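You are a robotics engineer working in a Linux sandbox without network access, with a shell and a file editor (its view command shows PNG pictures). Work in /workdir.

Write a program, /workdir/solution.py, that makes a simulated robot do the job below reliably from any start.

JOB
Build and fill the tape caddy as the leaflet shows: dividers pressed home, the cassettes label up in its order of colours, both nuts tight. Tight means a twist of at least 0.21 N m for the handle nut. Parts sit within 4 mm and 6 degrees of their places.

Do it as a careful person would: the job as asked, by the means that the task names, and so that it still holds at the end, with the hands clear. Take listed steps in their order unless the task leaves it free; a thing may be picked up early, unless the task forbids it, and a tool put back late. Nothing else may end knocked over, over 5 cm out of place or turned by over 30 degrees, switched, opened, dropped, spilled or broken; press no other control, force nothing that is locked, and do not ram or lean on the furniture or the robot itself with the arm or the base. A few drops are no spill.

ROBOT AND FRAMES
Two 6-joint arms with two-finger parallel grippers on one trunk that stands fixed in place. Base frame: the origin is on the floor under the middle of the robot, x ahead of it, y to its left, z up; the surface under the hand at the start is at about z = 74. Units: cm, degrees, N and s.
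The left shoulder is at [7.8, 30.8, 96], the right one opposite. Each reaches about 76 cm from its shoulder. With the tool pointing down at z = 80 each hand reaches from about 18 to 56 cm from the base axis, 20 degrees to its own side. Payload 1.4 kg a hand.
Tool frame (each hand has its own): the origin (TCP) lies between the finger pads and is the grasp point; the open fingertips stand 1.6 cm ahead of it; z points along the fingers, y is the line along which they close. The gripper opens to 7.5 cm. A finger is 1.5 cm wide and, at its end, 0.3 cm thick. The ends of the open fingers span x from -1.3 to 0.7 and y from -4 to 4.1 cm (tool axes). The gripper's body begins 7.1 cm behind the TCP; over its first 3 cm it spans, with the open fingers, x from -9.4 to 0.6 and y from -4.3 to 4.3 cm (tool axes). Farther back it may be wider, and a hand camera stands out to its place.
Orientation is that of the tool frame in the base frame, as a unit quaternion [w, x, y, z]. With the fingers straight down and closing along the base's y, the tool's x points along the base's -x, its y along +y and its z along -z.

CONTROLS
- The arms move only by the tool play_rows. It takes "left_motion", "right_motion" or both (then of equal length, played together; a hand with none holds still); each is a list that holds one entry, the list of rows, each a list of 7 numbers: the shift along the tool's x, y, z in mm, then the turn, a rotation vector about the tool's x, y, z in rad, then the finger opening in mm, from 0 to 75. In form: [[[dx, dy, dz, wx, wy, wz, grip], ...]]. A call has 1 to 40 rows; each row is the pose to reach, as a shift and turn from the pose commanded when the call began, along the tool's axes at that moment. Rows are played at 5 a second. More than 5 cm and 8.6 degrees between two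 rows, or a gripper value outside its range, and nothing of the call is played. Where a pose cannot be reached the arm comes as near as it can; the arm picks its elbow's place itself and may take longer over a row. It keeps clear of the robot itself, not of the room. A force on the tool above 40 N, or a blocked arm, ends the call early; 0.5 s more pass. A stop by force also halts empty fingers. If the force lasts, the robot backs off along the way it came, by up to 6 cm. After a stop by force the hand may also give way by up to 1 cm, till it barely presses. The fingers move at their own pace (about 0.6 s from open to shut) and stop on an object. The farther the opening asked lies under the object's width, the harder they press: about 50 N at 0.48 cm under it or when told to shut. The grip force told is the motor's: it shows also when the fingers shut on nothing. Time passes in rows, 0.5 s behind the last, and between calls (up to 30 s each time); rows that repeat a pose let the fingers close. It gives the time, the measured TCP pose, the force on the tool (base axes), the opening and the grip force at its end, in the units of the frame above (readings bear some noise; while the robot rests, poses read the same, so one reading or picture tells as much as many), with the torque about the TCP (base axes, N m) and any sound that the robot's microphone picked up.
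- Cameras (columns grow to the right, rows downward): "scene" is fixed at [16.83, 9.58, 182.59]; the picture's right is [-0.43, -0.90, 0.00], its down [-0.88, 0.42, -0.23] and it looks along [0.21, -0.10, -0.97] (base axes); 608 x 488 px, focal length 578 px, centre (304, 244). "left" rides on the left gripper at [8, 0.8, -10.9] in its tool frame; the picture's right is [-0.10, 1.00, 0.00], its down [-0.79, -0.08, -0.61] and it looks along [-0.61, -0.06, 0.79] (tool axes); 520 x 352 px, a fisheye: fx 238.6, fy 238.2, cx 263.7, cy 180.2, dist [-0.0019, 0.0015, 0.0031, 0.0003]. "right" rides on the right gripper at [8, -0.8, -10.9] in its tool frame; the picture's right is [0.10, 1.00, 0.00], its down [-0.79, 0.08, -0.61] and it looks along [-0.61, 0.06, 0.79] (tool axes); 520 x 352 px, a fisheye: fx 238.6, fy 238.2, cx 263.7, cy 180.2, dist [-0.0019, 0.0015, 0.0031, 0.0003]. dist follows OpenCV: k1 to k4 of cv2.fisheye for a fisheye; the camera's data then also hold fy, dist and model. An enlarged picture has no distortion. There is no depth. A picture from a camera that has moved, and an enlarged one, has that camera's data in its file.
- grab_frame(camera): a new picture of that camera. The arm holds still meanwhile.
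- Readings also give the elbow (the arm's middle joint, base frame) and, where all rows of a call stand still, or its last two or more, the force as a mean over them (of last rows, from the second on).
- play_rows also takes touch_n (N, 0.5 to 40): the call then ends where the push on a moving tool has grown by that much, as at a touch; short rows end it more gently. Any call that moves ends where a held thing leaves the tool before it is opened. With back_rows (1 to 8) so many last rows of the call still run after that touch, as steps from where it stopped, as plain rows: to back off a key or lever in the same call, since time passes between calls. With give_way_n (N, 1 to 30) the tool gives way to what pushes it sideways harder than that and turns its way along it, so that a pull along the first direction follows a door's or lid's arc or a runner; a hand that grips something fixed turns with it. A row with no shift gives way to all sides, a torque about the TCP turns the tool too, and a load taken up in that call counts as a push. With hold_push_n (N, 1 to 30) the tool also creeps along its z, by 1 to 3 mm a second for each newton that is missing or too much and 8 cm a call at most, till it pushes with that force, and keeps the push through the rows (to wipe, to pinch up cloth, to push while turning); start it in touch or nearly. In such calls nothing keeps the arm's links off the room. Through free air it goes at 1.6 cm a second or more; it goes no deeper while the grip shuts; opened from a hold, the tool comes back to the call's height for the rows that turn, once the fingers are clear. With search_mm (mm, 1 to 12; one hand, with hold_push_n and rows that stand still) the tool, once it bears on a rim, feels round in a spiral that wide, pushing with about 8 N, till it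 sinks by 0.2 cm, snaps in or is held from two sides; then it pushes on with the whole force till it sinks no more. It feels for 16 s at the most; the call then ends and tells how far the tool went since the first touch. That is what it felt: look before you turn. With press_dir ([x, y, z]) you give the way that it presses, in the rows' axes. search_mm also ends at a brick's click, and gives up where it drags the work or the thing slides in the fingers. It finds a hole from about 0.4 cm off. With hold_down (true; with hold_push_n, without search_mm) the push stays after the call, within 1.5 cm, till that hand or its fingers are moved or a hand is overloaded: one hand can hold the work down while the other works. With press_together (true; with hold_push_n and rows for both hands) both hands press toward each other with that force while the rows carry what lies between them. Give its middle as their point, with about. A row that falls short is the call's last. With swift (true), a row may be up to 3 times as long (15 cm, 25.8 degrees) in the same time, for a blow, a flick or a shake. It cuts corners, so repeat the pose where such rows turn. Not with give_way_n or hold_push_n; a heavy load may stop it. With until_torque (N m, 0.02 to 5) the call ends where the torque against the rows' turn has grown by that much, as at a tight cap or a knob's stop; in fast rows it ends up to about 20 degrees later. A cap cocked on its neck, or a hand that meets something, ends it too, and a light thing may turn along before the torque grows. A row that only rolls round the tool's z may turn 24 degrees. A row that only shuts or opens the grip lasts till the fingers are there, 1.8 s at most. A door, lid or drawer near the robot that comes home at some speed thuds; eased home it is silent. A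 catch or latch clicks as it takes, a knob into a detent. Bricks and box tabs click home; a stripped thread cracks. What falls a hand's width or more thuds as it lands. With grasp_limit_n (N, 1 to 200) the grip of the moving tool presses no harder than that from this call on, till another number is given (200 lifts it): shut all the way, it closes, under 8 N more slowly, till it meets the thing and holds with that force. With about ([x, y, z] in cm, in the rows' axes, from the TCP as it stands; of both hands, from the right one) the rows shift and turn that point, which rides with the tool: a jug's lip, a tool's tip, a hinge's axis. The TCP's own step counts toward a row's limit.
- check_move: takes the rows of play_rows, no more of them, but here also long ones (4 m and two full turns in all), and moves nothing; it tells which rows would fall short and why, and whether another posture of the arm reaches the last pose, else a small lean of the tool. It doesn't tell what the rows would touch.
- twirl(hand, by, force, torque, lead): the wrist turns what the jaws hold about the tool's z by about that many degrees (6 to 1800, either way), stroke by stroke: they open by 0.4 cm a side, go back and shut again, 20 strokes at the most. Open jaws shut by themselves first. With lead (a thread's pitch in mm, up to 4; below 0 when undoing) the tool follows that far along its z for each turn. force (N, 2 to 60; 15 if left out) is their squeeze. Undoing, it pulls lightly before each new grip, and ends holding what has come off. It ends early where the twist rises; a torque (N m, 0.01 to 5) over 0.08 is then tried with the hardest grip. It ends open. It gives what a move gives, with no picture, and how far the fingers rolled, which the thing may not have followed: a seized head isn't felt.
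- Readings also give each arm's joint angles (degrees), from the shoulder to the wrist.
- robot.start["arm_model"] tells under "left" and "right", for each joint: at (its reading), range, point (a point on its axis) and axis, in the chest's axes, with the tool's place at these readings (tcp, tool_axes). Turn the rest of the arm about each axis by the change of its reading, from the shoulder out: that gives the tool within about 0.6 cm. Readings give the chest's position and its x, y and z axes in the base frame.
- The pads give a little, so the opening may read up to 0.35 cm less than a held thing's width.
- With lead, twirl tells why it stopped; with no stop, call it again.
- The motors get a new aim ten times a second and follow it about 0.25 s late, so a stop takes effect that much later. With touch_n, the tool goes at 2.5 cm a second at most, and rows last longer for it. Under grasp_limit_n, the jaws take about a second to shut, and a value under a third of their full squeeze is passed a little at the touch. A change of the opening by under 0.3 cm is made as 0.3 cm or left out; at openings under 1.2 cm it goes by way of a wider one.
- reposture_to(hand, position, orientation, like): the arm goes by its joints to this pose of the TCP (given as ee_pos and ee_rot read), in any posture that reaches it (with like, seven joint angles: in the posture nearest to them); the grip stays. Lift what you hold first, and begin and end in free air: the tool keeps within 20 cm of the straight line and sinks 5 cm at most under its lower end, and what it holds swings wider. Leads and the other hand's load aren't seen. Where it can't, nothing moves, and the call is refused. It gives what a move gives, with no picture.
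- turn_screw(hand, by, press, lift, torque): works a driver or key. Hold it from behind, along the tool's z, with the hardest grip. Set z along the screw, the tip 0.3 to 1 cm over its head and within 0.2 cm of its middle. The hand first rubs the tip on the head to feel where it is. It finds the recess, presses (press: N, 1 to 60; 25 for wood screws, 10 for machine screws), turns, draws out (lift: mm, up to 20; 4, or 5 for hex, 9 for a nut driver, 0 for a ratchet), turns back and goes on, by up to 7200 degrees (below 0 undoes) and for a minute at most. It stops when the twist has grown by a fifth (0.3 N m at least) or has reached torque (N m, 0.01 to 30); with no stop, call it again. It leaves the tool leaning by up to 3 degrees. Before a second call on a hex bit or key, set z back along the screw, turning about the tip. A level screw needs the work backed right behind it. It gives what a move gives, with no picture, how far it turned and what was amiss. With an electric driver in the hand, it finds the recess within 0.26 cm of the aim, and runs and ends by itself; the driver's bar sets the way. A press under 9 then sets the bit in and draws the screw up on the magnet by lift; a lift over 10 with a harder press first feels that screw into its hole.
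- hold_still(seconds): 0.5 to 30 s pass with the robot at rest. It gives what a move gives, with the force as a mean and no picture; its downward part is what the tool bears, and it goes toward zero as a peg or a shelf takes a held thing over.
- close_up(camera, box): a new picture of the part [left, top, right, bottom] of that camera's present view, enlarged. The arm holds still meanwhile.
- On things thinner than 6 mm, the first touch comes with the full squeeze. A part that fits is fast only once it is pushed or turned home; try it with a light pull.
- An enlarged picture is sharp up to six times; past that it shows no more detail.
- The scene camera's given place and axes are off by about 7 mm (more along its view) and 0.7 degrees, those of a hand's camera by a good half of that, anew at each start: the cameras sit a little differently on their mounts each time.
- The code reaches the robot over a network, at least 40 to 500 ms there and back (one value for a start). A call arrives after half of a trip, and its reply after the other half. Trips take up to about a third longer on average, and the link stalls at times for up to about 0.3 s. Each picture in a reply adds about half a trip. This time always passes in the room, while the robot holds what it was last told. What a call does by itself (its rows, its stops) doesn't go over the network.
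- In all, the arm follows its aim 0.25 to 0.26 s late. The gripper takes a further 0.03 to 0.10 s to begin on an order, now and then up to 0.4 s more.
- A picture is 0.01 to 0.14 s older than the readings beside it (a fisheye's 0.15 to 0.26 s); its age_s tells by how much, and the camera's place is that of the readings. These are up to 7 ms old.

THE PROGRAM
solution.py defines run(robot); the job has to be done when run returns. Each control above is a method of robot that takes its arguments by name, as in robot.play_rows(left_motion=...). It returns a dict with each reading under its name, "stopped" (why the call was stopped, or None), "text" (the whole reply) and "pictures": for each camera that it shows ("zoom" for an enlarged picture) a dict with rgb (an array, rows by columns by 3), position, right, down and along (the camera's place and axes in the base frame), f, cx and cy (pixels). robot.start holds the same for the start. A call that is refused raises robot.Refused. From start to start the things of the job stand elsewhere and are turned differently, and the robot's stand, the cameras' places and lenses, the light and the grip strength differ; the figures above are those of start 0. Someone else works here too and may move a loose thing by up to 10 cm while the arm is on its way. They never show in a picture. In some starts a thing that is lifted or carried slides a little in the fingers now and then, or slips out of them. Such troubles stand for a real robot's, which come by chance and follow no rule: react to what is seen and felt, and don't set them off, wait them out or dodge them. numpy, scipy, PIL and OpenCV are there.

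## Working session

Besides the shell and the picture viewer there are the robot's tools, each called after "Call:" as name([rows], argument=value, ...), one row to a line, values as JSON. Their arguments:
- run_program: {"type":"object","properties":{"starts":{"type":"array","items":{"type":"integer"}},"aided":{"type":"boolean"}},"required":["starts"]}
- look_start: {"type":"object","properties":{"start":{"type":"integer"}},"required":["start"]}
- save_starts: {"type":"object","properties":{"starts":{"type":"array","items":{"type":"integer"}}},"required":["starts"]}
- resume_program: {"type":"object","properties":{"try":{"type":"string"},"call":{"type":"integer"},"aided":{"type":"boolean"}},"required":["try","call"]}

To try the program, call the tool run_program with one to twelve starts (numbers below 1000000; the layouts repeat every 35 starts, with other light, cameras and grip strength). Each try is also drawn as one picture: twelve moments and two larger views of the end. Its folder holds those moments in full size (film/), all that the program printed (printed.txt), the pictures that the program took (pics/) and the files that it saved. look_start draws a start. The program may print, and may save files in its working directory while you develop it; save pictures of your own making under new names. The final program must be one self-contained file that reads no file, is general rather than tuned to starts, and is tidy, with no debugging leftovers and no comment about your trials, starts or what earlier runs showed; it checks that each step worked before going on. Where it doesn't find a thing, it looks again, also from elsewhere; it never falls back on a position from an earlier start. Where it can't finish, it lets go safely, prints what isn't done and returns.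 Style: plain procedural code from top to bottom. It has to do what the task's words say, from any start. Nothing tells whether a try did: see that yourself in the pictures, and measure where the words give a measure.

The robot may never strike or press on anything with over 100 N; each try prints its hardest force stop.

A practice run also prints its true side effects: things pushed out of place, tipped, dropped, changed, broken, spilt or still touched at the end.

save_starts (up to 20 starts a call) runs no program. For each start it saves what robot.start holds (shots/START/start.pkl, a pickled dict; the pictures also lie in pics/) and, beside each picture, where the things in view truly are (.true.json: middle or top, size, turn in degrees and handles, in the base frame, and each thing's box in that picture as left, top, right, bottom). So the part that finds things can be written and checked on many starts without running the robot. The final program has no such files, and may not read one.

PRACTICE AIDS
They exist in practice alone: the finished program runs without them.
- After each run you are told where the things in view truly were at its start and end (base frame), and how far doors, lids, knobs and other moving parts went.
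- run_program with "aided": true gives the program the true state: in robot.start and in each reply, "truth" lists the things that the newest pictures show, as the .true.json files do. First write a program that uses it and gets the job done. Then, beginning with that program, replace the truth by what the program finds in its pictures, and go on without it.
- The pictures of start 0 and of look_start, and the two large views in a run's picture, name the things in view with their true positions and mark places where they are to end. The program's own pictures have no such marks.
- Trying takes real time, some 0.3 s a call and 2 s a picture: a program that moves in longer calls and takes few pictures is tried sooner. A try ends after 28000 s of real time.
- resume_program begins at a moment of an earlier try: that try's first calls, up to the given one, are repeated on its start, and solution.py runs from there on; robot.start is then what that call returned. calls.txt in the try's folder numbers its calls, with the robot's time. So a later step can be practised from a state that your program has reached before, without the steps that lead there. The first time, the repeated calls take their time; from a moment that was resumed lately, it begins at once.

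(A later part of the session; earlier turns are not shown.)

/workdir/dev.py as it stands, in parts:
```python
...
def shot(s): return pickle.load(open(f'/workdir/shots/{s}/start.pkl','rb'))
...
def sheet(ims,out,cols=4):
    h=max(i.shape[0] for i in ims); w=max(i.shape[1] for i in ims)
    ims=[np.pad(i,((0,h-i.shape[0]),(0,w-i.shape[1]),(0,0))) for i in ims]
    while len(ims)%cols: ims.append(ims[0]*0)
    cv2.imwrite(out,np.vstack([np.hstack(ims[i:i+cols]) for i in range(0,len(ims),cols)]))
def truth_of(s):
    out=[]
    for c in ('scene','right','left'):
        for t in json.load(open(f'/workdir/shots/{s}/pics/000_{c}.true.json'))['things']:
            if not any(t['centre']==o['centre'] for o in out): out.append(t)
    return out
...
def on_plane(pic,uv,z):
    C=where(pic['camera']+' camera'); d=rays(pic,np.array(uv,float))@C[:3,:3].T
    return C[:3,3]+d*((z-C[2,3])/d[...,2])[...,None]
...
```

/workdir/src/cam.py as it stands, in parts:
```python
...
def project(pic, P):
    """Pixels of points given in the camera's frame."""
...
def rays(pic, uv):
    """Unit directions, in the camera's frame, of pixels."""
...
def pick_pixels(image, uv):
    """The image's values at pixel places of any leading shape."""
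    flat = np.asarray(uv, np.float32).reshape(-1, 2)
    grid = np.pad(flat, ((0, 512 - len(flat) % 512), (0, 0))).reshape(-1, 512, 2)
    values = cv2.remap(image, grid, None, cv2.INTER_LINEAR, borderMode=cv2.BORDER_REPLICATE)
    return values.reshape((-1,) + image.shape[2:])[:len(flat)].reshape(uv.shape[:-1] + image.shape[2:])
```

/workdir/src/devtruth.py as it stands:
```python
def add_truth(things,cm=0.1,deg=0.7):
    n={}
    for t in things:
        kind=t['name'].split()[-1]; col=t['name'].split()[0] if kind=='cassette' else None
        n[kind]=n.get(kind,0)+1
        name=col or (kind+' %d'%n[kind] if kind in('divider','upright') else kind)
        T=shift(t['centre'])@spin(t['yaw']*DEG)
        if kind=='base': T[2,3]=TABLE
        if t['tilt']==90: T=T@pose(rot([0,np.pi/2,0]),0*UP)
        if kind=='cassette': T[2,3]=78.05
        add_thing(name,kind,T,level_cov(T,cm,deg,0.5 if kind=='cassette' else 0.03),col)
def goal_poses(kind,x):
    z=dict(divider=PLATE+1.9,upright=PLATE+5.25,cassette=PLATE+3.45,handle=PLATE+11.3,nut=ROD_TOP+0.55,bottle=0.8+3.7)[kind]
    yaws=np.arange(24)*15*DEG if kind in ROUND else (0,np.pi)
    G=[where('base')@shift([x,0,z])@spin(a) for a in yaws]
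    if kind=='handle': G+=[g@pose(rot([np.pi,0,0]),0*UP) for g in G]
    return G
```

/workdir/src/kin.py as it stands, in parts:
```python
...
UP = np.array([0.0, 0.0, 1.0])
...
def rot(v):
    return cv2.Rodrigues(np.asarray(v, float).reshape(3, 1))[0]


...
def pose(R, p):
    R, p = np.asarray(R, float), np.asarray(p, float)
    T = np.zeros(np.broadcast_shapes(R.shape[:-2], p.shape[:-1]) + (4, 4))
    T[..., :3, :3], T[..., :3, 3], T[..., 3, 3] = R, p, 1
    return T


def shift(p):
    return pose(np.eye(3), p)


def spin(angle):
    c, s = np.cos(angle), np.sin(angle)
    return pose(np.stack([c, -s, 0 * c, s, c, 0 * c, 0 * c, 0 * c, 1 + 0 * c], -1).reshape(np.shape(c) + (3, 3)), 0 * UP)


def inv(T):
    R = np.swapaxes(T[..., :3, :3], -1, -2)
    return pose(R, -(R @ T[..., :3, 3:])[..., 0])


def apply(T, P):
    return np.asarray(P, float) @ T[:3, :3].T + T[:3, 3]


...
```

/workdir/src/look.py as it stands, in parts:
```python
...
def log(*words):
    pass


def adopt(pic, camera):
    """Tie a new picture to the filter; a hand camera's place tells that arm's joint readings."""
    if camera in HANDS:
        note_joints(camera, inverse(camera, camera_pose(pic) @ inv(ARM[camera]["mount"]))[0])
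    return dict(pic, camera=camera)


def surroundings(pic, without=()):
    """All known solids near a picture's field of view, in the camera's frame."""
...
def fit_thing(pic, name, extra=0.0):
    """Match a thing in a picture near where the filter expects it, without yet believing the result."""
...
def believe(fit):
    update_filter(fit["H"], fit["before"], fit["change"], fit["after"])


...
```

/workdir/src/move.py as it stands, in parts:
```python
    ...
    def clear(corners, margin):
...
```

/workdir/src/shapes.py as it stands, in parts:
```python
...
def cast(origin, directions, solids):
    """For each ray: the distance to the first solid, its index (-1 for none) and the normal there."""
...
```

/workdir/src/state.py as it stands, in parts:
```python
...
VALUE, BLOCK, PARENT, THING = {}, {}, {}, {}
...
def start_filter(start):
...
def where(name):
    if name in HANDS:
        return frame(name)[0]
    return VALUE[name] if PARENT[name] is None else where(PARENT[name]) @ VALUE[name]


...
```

View /workdir/v/a.jpg

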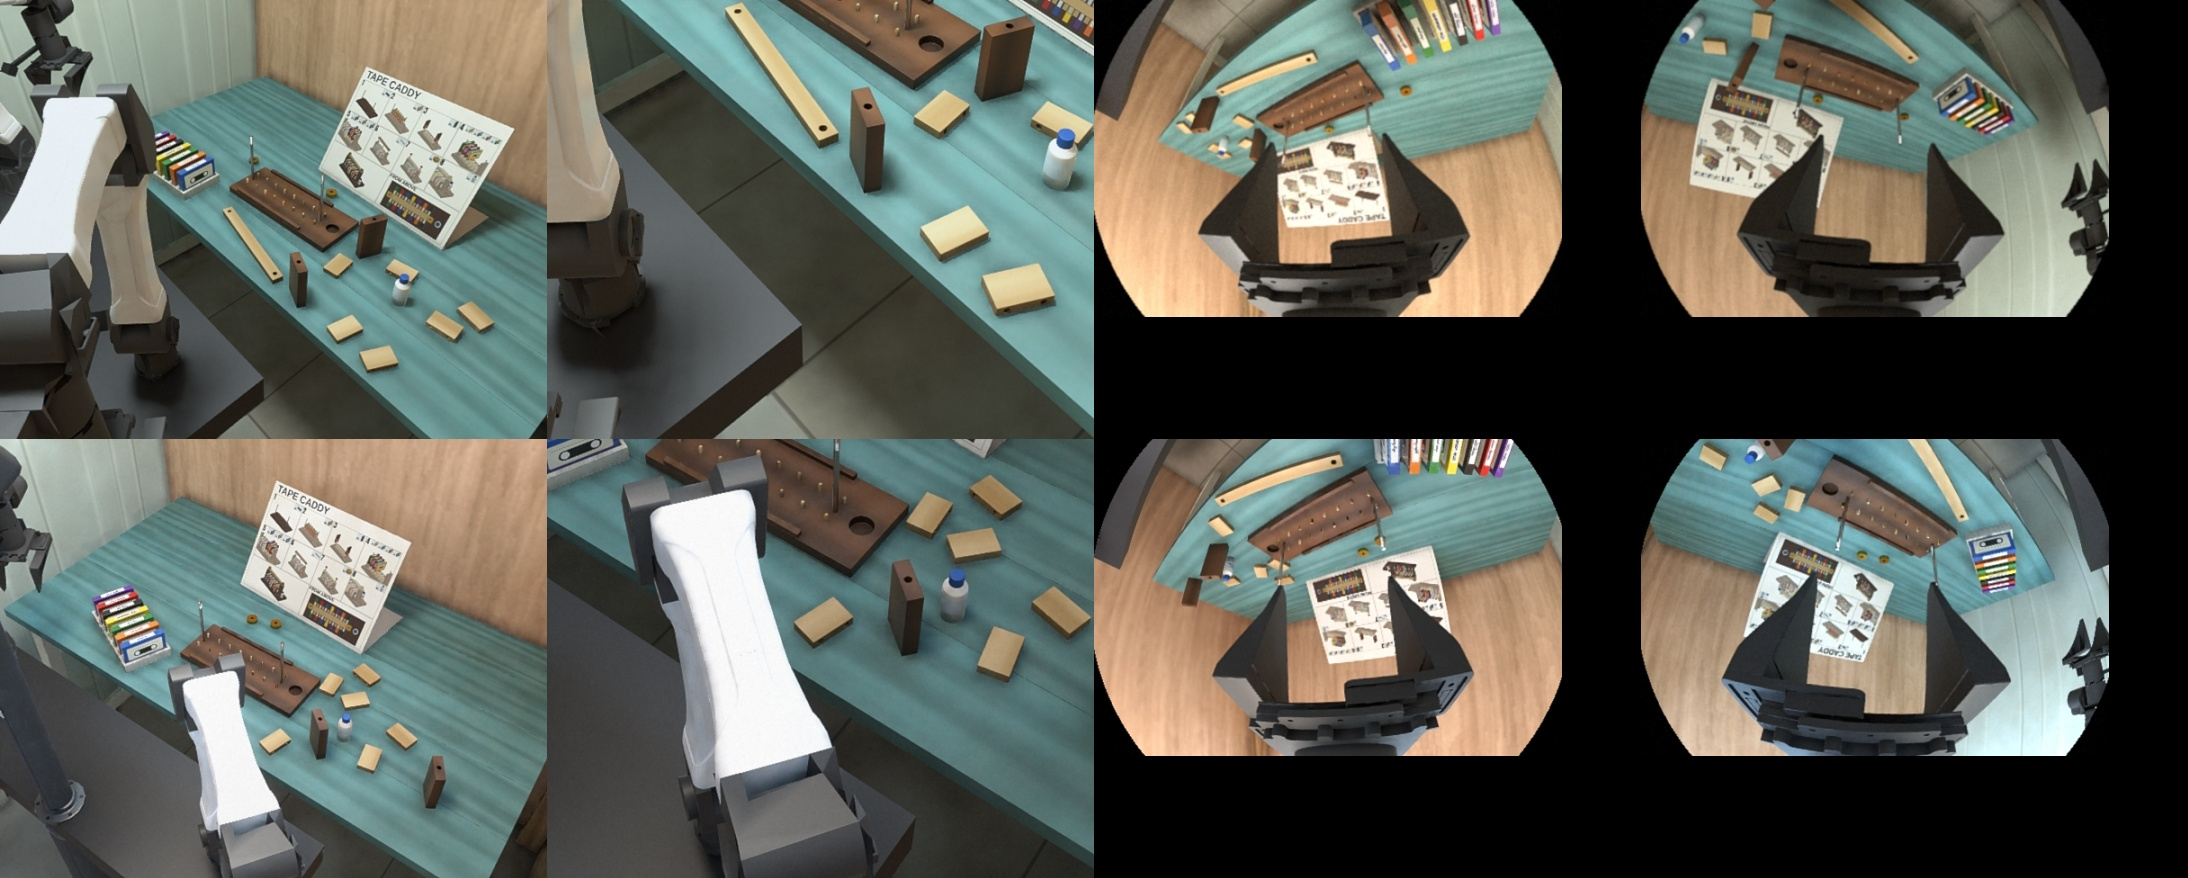

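```bash
cd /workdir; cat > t19.py <<'E'
exec(open('dev.py').read())
import collections
data=collections.defaultdict(list)
for s in range(20):
    st=shot(s); THING.clear(); start_filter(st); add_truth(truth_of(s),0.06,0.5)
    pic=adopt(st['pictures']['scene'],'scene')
    for n in sorted(THING,key=lambda n:n not in('base','handle')):
        f=fit_thing(pic,n)
        if f['share']>0.5 and f['count']>10: believe(f)
    uv=np.stack(np.meshgrid(np.arange(608.),np.arange(488.)),-1)
    solids=surroundings(pic); d=rays(pic,uv.reshape(-1,2)); depth,index,normal=cast(0*UP,d,solids)
    paints=np.array([q['paint'] for _,q in solids]+['none'])[index].reshape(488,608); top=(normal@pic['up']>0.7).reshape(488,608)
    P=on_plane(pic,uv,74); rgb=pic['rgb'].astype(float)
    tab=(paints=='none')&(P[...,0]>35)&(P[...,0]<70)&(abs(P[...,1])<50)&(rgb[...,1]>1.12*rgb[...,0])&(rgb[...,2]>rgb[...,0])
    ref=np.median(rgb[tab],0); print(s,ref,end=' | ')
    L=np.log((rgb+6)/(ref+6)); F=np.stack([L[...,0]-L[...,1],L[...,2]-L[...,1],L[...,1]],-1)
    data['table'].append(F[tab][::20])
    for p in np.unique(paints):
        for t in (0,1):
            m=cv2.erode(((paints==p)&(top==t)).astype(np.uint8),np.ones((3,3)))>0
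            if p not in('none','robot') and m.any(): data[p+' '+['side','top'][t]].append(F[m])
print()
for k in sorted(data):
    F=np.vstack(data[k]); print('%-14s %6d'%(k,len(F)),*[np.percentile(F[:,c],[5,25,50,75,95]).round(2) for c in range(3)])
E
python t19.py
```

```text
0 [111. 155. 145.] | 1 [114. 160. 158.] | 2 [ 95. 125. 115.] | 3 [102. 140. 140.] | 4 [ 94. 128. 117.] | 5 [104. 142. 138.] | 6 [108. 159. 155.] | 7 [111. 151. 143.] | 8 [ 88. 119. 105.] | 9 [111. 151. 139.] | 10 [108. 147. 135.] | 11 [101. 131. 114.] | 12 [ 88. 122. 117.] | 13 [102. 132. 119.] | 14 [ 89. 110.  98.] | 15 [123. 166. 155.] | 16 [108. 144. 129.] | 17 [ 92. 125. 115.] | 18 [117. 149. 137.] | 19 [137. 176. 156.] | 
black side        851 [0.04 0.21 0.31 0.35 0.52] [-1.02 -0.29 -0.08 -0.04  0.01] [-1.83 -1.3  -0.8  -0.42  0.24]
black top        1110 [0.16 0.25 0.28 0.31 0.37] [-0.07 -0.04 -0.01  0.01  0.13] [-0.91 -0.77 -0.65 -0.55  0.12]
blue side        1596 [-0.26 -0.1   0.22  0.29  0.32] [-0.05  0.01  0.15  0.37  0.54] [-0.93 -0.71 -0.42  0.06  0.39]
blue top         1016 [-0.21 -0.13 -0.08  0.02  0.13] [0.23 0.46 0.5  0.53 0.58] [-0.37 -0.26 -0.18 -0.11  0.27]
brown side      18375 [0.27 0.39 0.5  0.56 0.63] [-0.36 -0.29 -0.22 -0.15 -0.09] [-1.47 -1.21 -1.07 -0.91 -0.71]
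brown top       67604 [0.43 0.49 0.53 0.57 0.61] [-0.25 -0.19 -0.15 -0.1  -0.05] [-0.68 -0.53 -0.44 -0.36 -0.24]
cap side           91 [-0.26 -0.18 -0.11 -0.06  0.03] [0.42 0.48 0.53 0.57 0.63] [-1.23 -1.05 -0.91 -0.76 -0.64]
cap top           447 [-0.19 -0.14 -0.09 -0.05  0.01] [0.43 0.47 0.5  0.53 0.56] [-0.82 -0.32 -0.25 -0.2  -0.1 ]
green side        875 [-0.35 -0.13  0.09  0.24  0.31] [-0.82 -0.47 -0.32 -0.16 -0.03] [-1.07 -0.81 -0.55 -0.22  0.23]
green top        1101 [-0.39 -0.3  -0.25 -0.19  0.05] [-0.62 -0.55 -0.51 -0.45 -0.07] [0.01 0.06 0.11 0.15 0.37]
hole top         1573 [0.4  0.47 0.5  0.56 1.06] [-0.66 -0.18 -0.13 -0.08  0.01] [-2.74 -1.32 -0.87 -0.72 -0.49]
orange side       914 [0.3  0.44 0.61 0.78 0.93] [-0.78 -0.47 -0.26 -0.11  0.01] [-1.15 -0.77 -0.44 -0.25  0.19]
orange top       1051 [0.45 0.66 0.75 0.8  0.86] [-0.92 -0.74 -0.65 -0.45 -0.06] [-0.04  0.02  0.08  0.14  0.36]
pale side        1314 [0.3  0.37 0.42 0.48 0.55] [-0.62 -0.44 -0.36 -0.29 -0.21] [-1.33 -1.04 -0.81 -0.65 -0.44]
pale top        36484 [0.38 0.43 0.45 0.46 0.5 ] [-0.34 -0.3  -0.26 -0.23 -0.19] [-0.2   0.08  0.2   0.27  0.35]
purple side       907 [0.28 0.35 0.41 0.54 0.94] [-0.02  0.1   0.31  0.5   0.87] [-1.85 -1.15 -0.72 -0.41  0.31]
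purple top       1055 [0.42 0.53 0.58 0.63 0.71] [0.41 0.53 0.58 0.63 0.7 ] [-0.64 -0.53 -0.43 -0.37 -0.08]
red side          927 [0.32 0.55 0.83 1.17 1.93] [-0.45 -0.14 -0.07 -0.03  0.  ] [-2.23 -1.37 -0.8  -0.44  0.28]
red top          1084 [0.78 1.16 1.25 1.34 1.48] [-0.15 -0.1  -0.07 -0.05  0.11] [-0.83 -0.69 -0.59 -0.52 -0.04]
steel side        939 [0.15 0.24 0.32 0.53 0.65] [-0.35 -0.22 -0.08 -0.02  0.04] [-1.14 -0.84 -0.56 -0.26  0.35]
steel top           2 [0.29 0.29 0.29 0.29 0.29] [0.05 0.05 0.06 0.06 0.06] [0.42 0.43 0.45 0.47 0.48]
sticker side     7258 [0.23 0.28 0.31 0.36 0.52] [-0.33 -0.14 -0.09 -0.06  0.  ] [-1.11 -0.4  -0.1   0.1   0.24]
table           30357 [-0.04 -0.01  0.    0.02  0.05] [-0.02 -0.01  0.    0.01  0.03] [-0.41 -0.09  0.    0.07  0.14]
white side       3073 [0.15 0.21 0.26 0.3  0.33] [-0.09 -0.03 -0.    0.02  0.06] [-0.54 -0.28 -0.04  0.2   0.48]
white top        6140 [0.26 0.28 0.3  0.31 0.34] [-0.03  0.01  0.03  0.06  0.08] [-0.32  0.2   0.48  0.57  0.67]
yellow side       805 [0.31 0.36 0.39 0.42 0.46] [-1.91 -1.03 -0.64 -0.32 -0.06] [-0.6  -0.4  -0.15  0.06  0.27]
yellow top       1134 [0.29 0.33 0.36 0.4  0.43] [-1.21 -1.06 -0.91 -0.63 -0.2 ] [0.42 0.45 0.47 0.51 0.58]
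```

```bash
cd /workdir; cat > t20.py <<'E'
exec(open('dev.py').read())
from scipy.optimize import least_squares
ims=[]
for s in (0,2,4,10,11,13,16,17,18,19,1):
    st=shot(s); THING.clear(); start_filter(st); add_truth(truth_of(s),0.06,0.5)
    pic=adopt(st['pictures']['scene'],'scene')
    for n in sorted(THING,key=lambda n:n not in('base','handle')):
        f=fit_thing(pic,n)
        if f['share']>0.5 and f['count']>10: believe(f)
    uv=np.stack(np.meshgrid(np.arange(608.),np.arange(488.)),-1)
    P=on_plane(pic,uv,74); rgb=pic['rgb'].astype(float)
    tab=(P[...,0]>35)&(P[...,0]<70)&(abs(P[...,1])<50)&(rgb[...,1]>1.12*rgb[...,0])&(rgb[...,2]>rgb[...,0])
    ref=np.median(rgb[tab],0); L=np.log((rgb+6)/(ref+6)); F=np.stack([L[...,0]-L[...,1],L[...,2]-L[...,1],L[...,1]],-1)
    m=(abs(F[...,0]-0.3)<0.09)&(abs(F[...,1]+0.05)<0.12)&(F[...,2]>0.0)&(P[...,0]>55)&(abs(P[...,1])<75)
    n,lab,stt,_=cv2.connectedComponentsWithStats(cv2.morphologyEx(m.astype(np.uint8),cv2.MORPH_OPEN,np.ones((2,2))))
    k=1+np.argmax(stt[1:,4]); h=cv2.convexHull(np.argwhere(lab==k)[:,::-1].astype(np.int32))
    q=cv2.approxPolyN(h,4)[0].astype(float).reshape(4,2)
    W=on_plane(pic,q,74); o=np.argsort(W[:,0]); lo=o[:2][np.argsort(-W[o[:2],1])]; hi=o[2:][np.argsort(-W[o[2:],1])]; q=q[np.r_[lo,hi]]
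    Ci=inv(where('scene camera'))
    def model(p):
        T=shift([p[0],p[1],74])@spin(p[2])@pose(rot([0,p[3],0]),0*UP)
        return T,apply(T,[[0,p[4]/2,0],[0,-p[4]/2,0],[0,p[4]/2,p[5]],[0,-p[4]/2,p[5]]])
    r=least_squares(lambda p:(project(pic,apply(Ci,model(p)[1]))-q).ravel(),[70,0,0,0.5,40,28])
    print(s,(r.x*[1,1,57.3,57.3,1,1]).round(1),r.cost.round(1),np.median(F[lab==k],0).round(2))
    if s in (0,13):
        T=model(r.x)[0]; y,z=np.meshgrid(np.arange(22,-22,-0.05),np.arange(30,-2,-0.05))
        ims.append(pick_pixels(pic['rgb'],project(pic,apply(Ci@T,np.stack([0*y,y,z],-1))))[...,::-1])
sheet(ims,'v/a.jpg',2)
E
python t20.py
```

```text
0 [63.4  5.  -2.8 29.9 42.3 30.5] 0.5 [ 0.32 -0.03  0.43]
2 [83.1  7.8 -4.8 29.9 42.3 30.4] 0.2 [ 0.3  -0.03  0.43]
4 [74.1 -5.1 -0.4 28.7 42.1 30.6] 0.0 [ 0.3  -0.03  0.44]
10 [ 70.6 -13.   -6.2  28.9  42.   30.5] 0.1 [ 0.3  -0.02  0.44]
11 [80.  17.3 16.3 30.  42.3 30.2] 0.1 [ 0.27 -0.01  0.52]
13 [68.2  4.2  4.2 30.1 42.5 30.3] 0.1 [ 0.3  -0.03  0.43]
16 [76.   9.4  5.  41.8 38.3 28.1] 498.9 [ 0.3  -0.01  0.5 ]
17 [ 68.1 -11.7  11.3  35.9  40.4  32. ] 78.0 [ 0.3  -0.03  0.46]
18 [75.5  6.9 -2.  28.7 42.3 30.5] 0.2 [ 0.25 -0.01  0.49]
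19 [ 70.4  10.9  23.6 129.1  63.2 315.7] 3066.4 [0.24 0.04 0.35]
1 [ 73.7 -19.4  -3.2  29.5  42.3  30.4] 0.2 [ 0.29 -0.    0.41]
```

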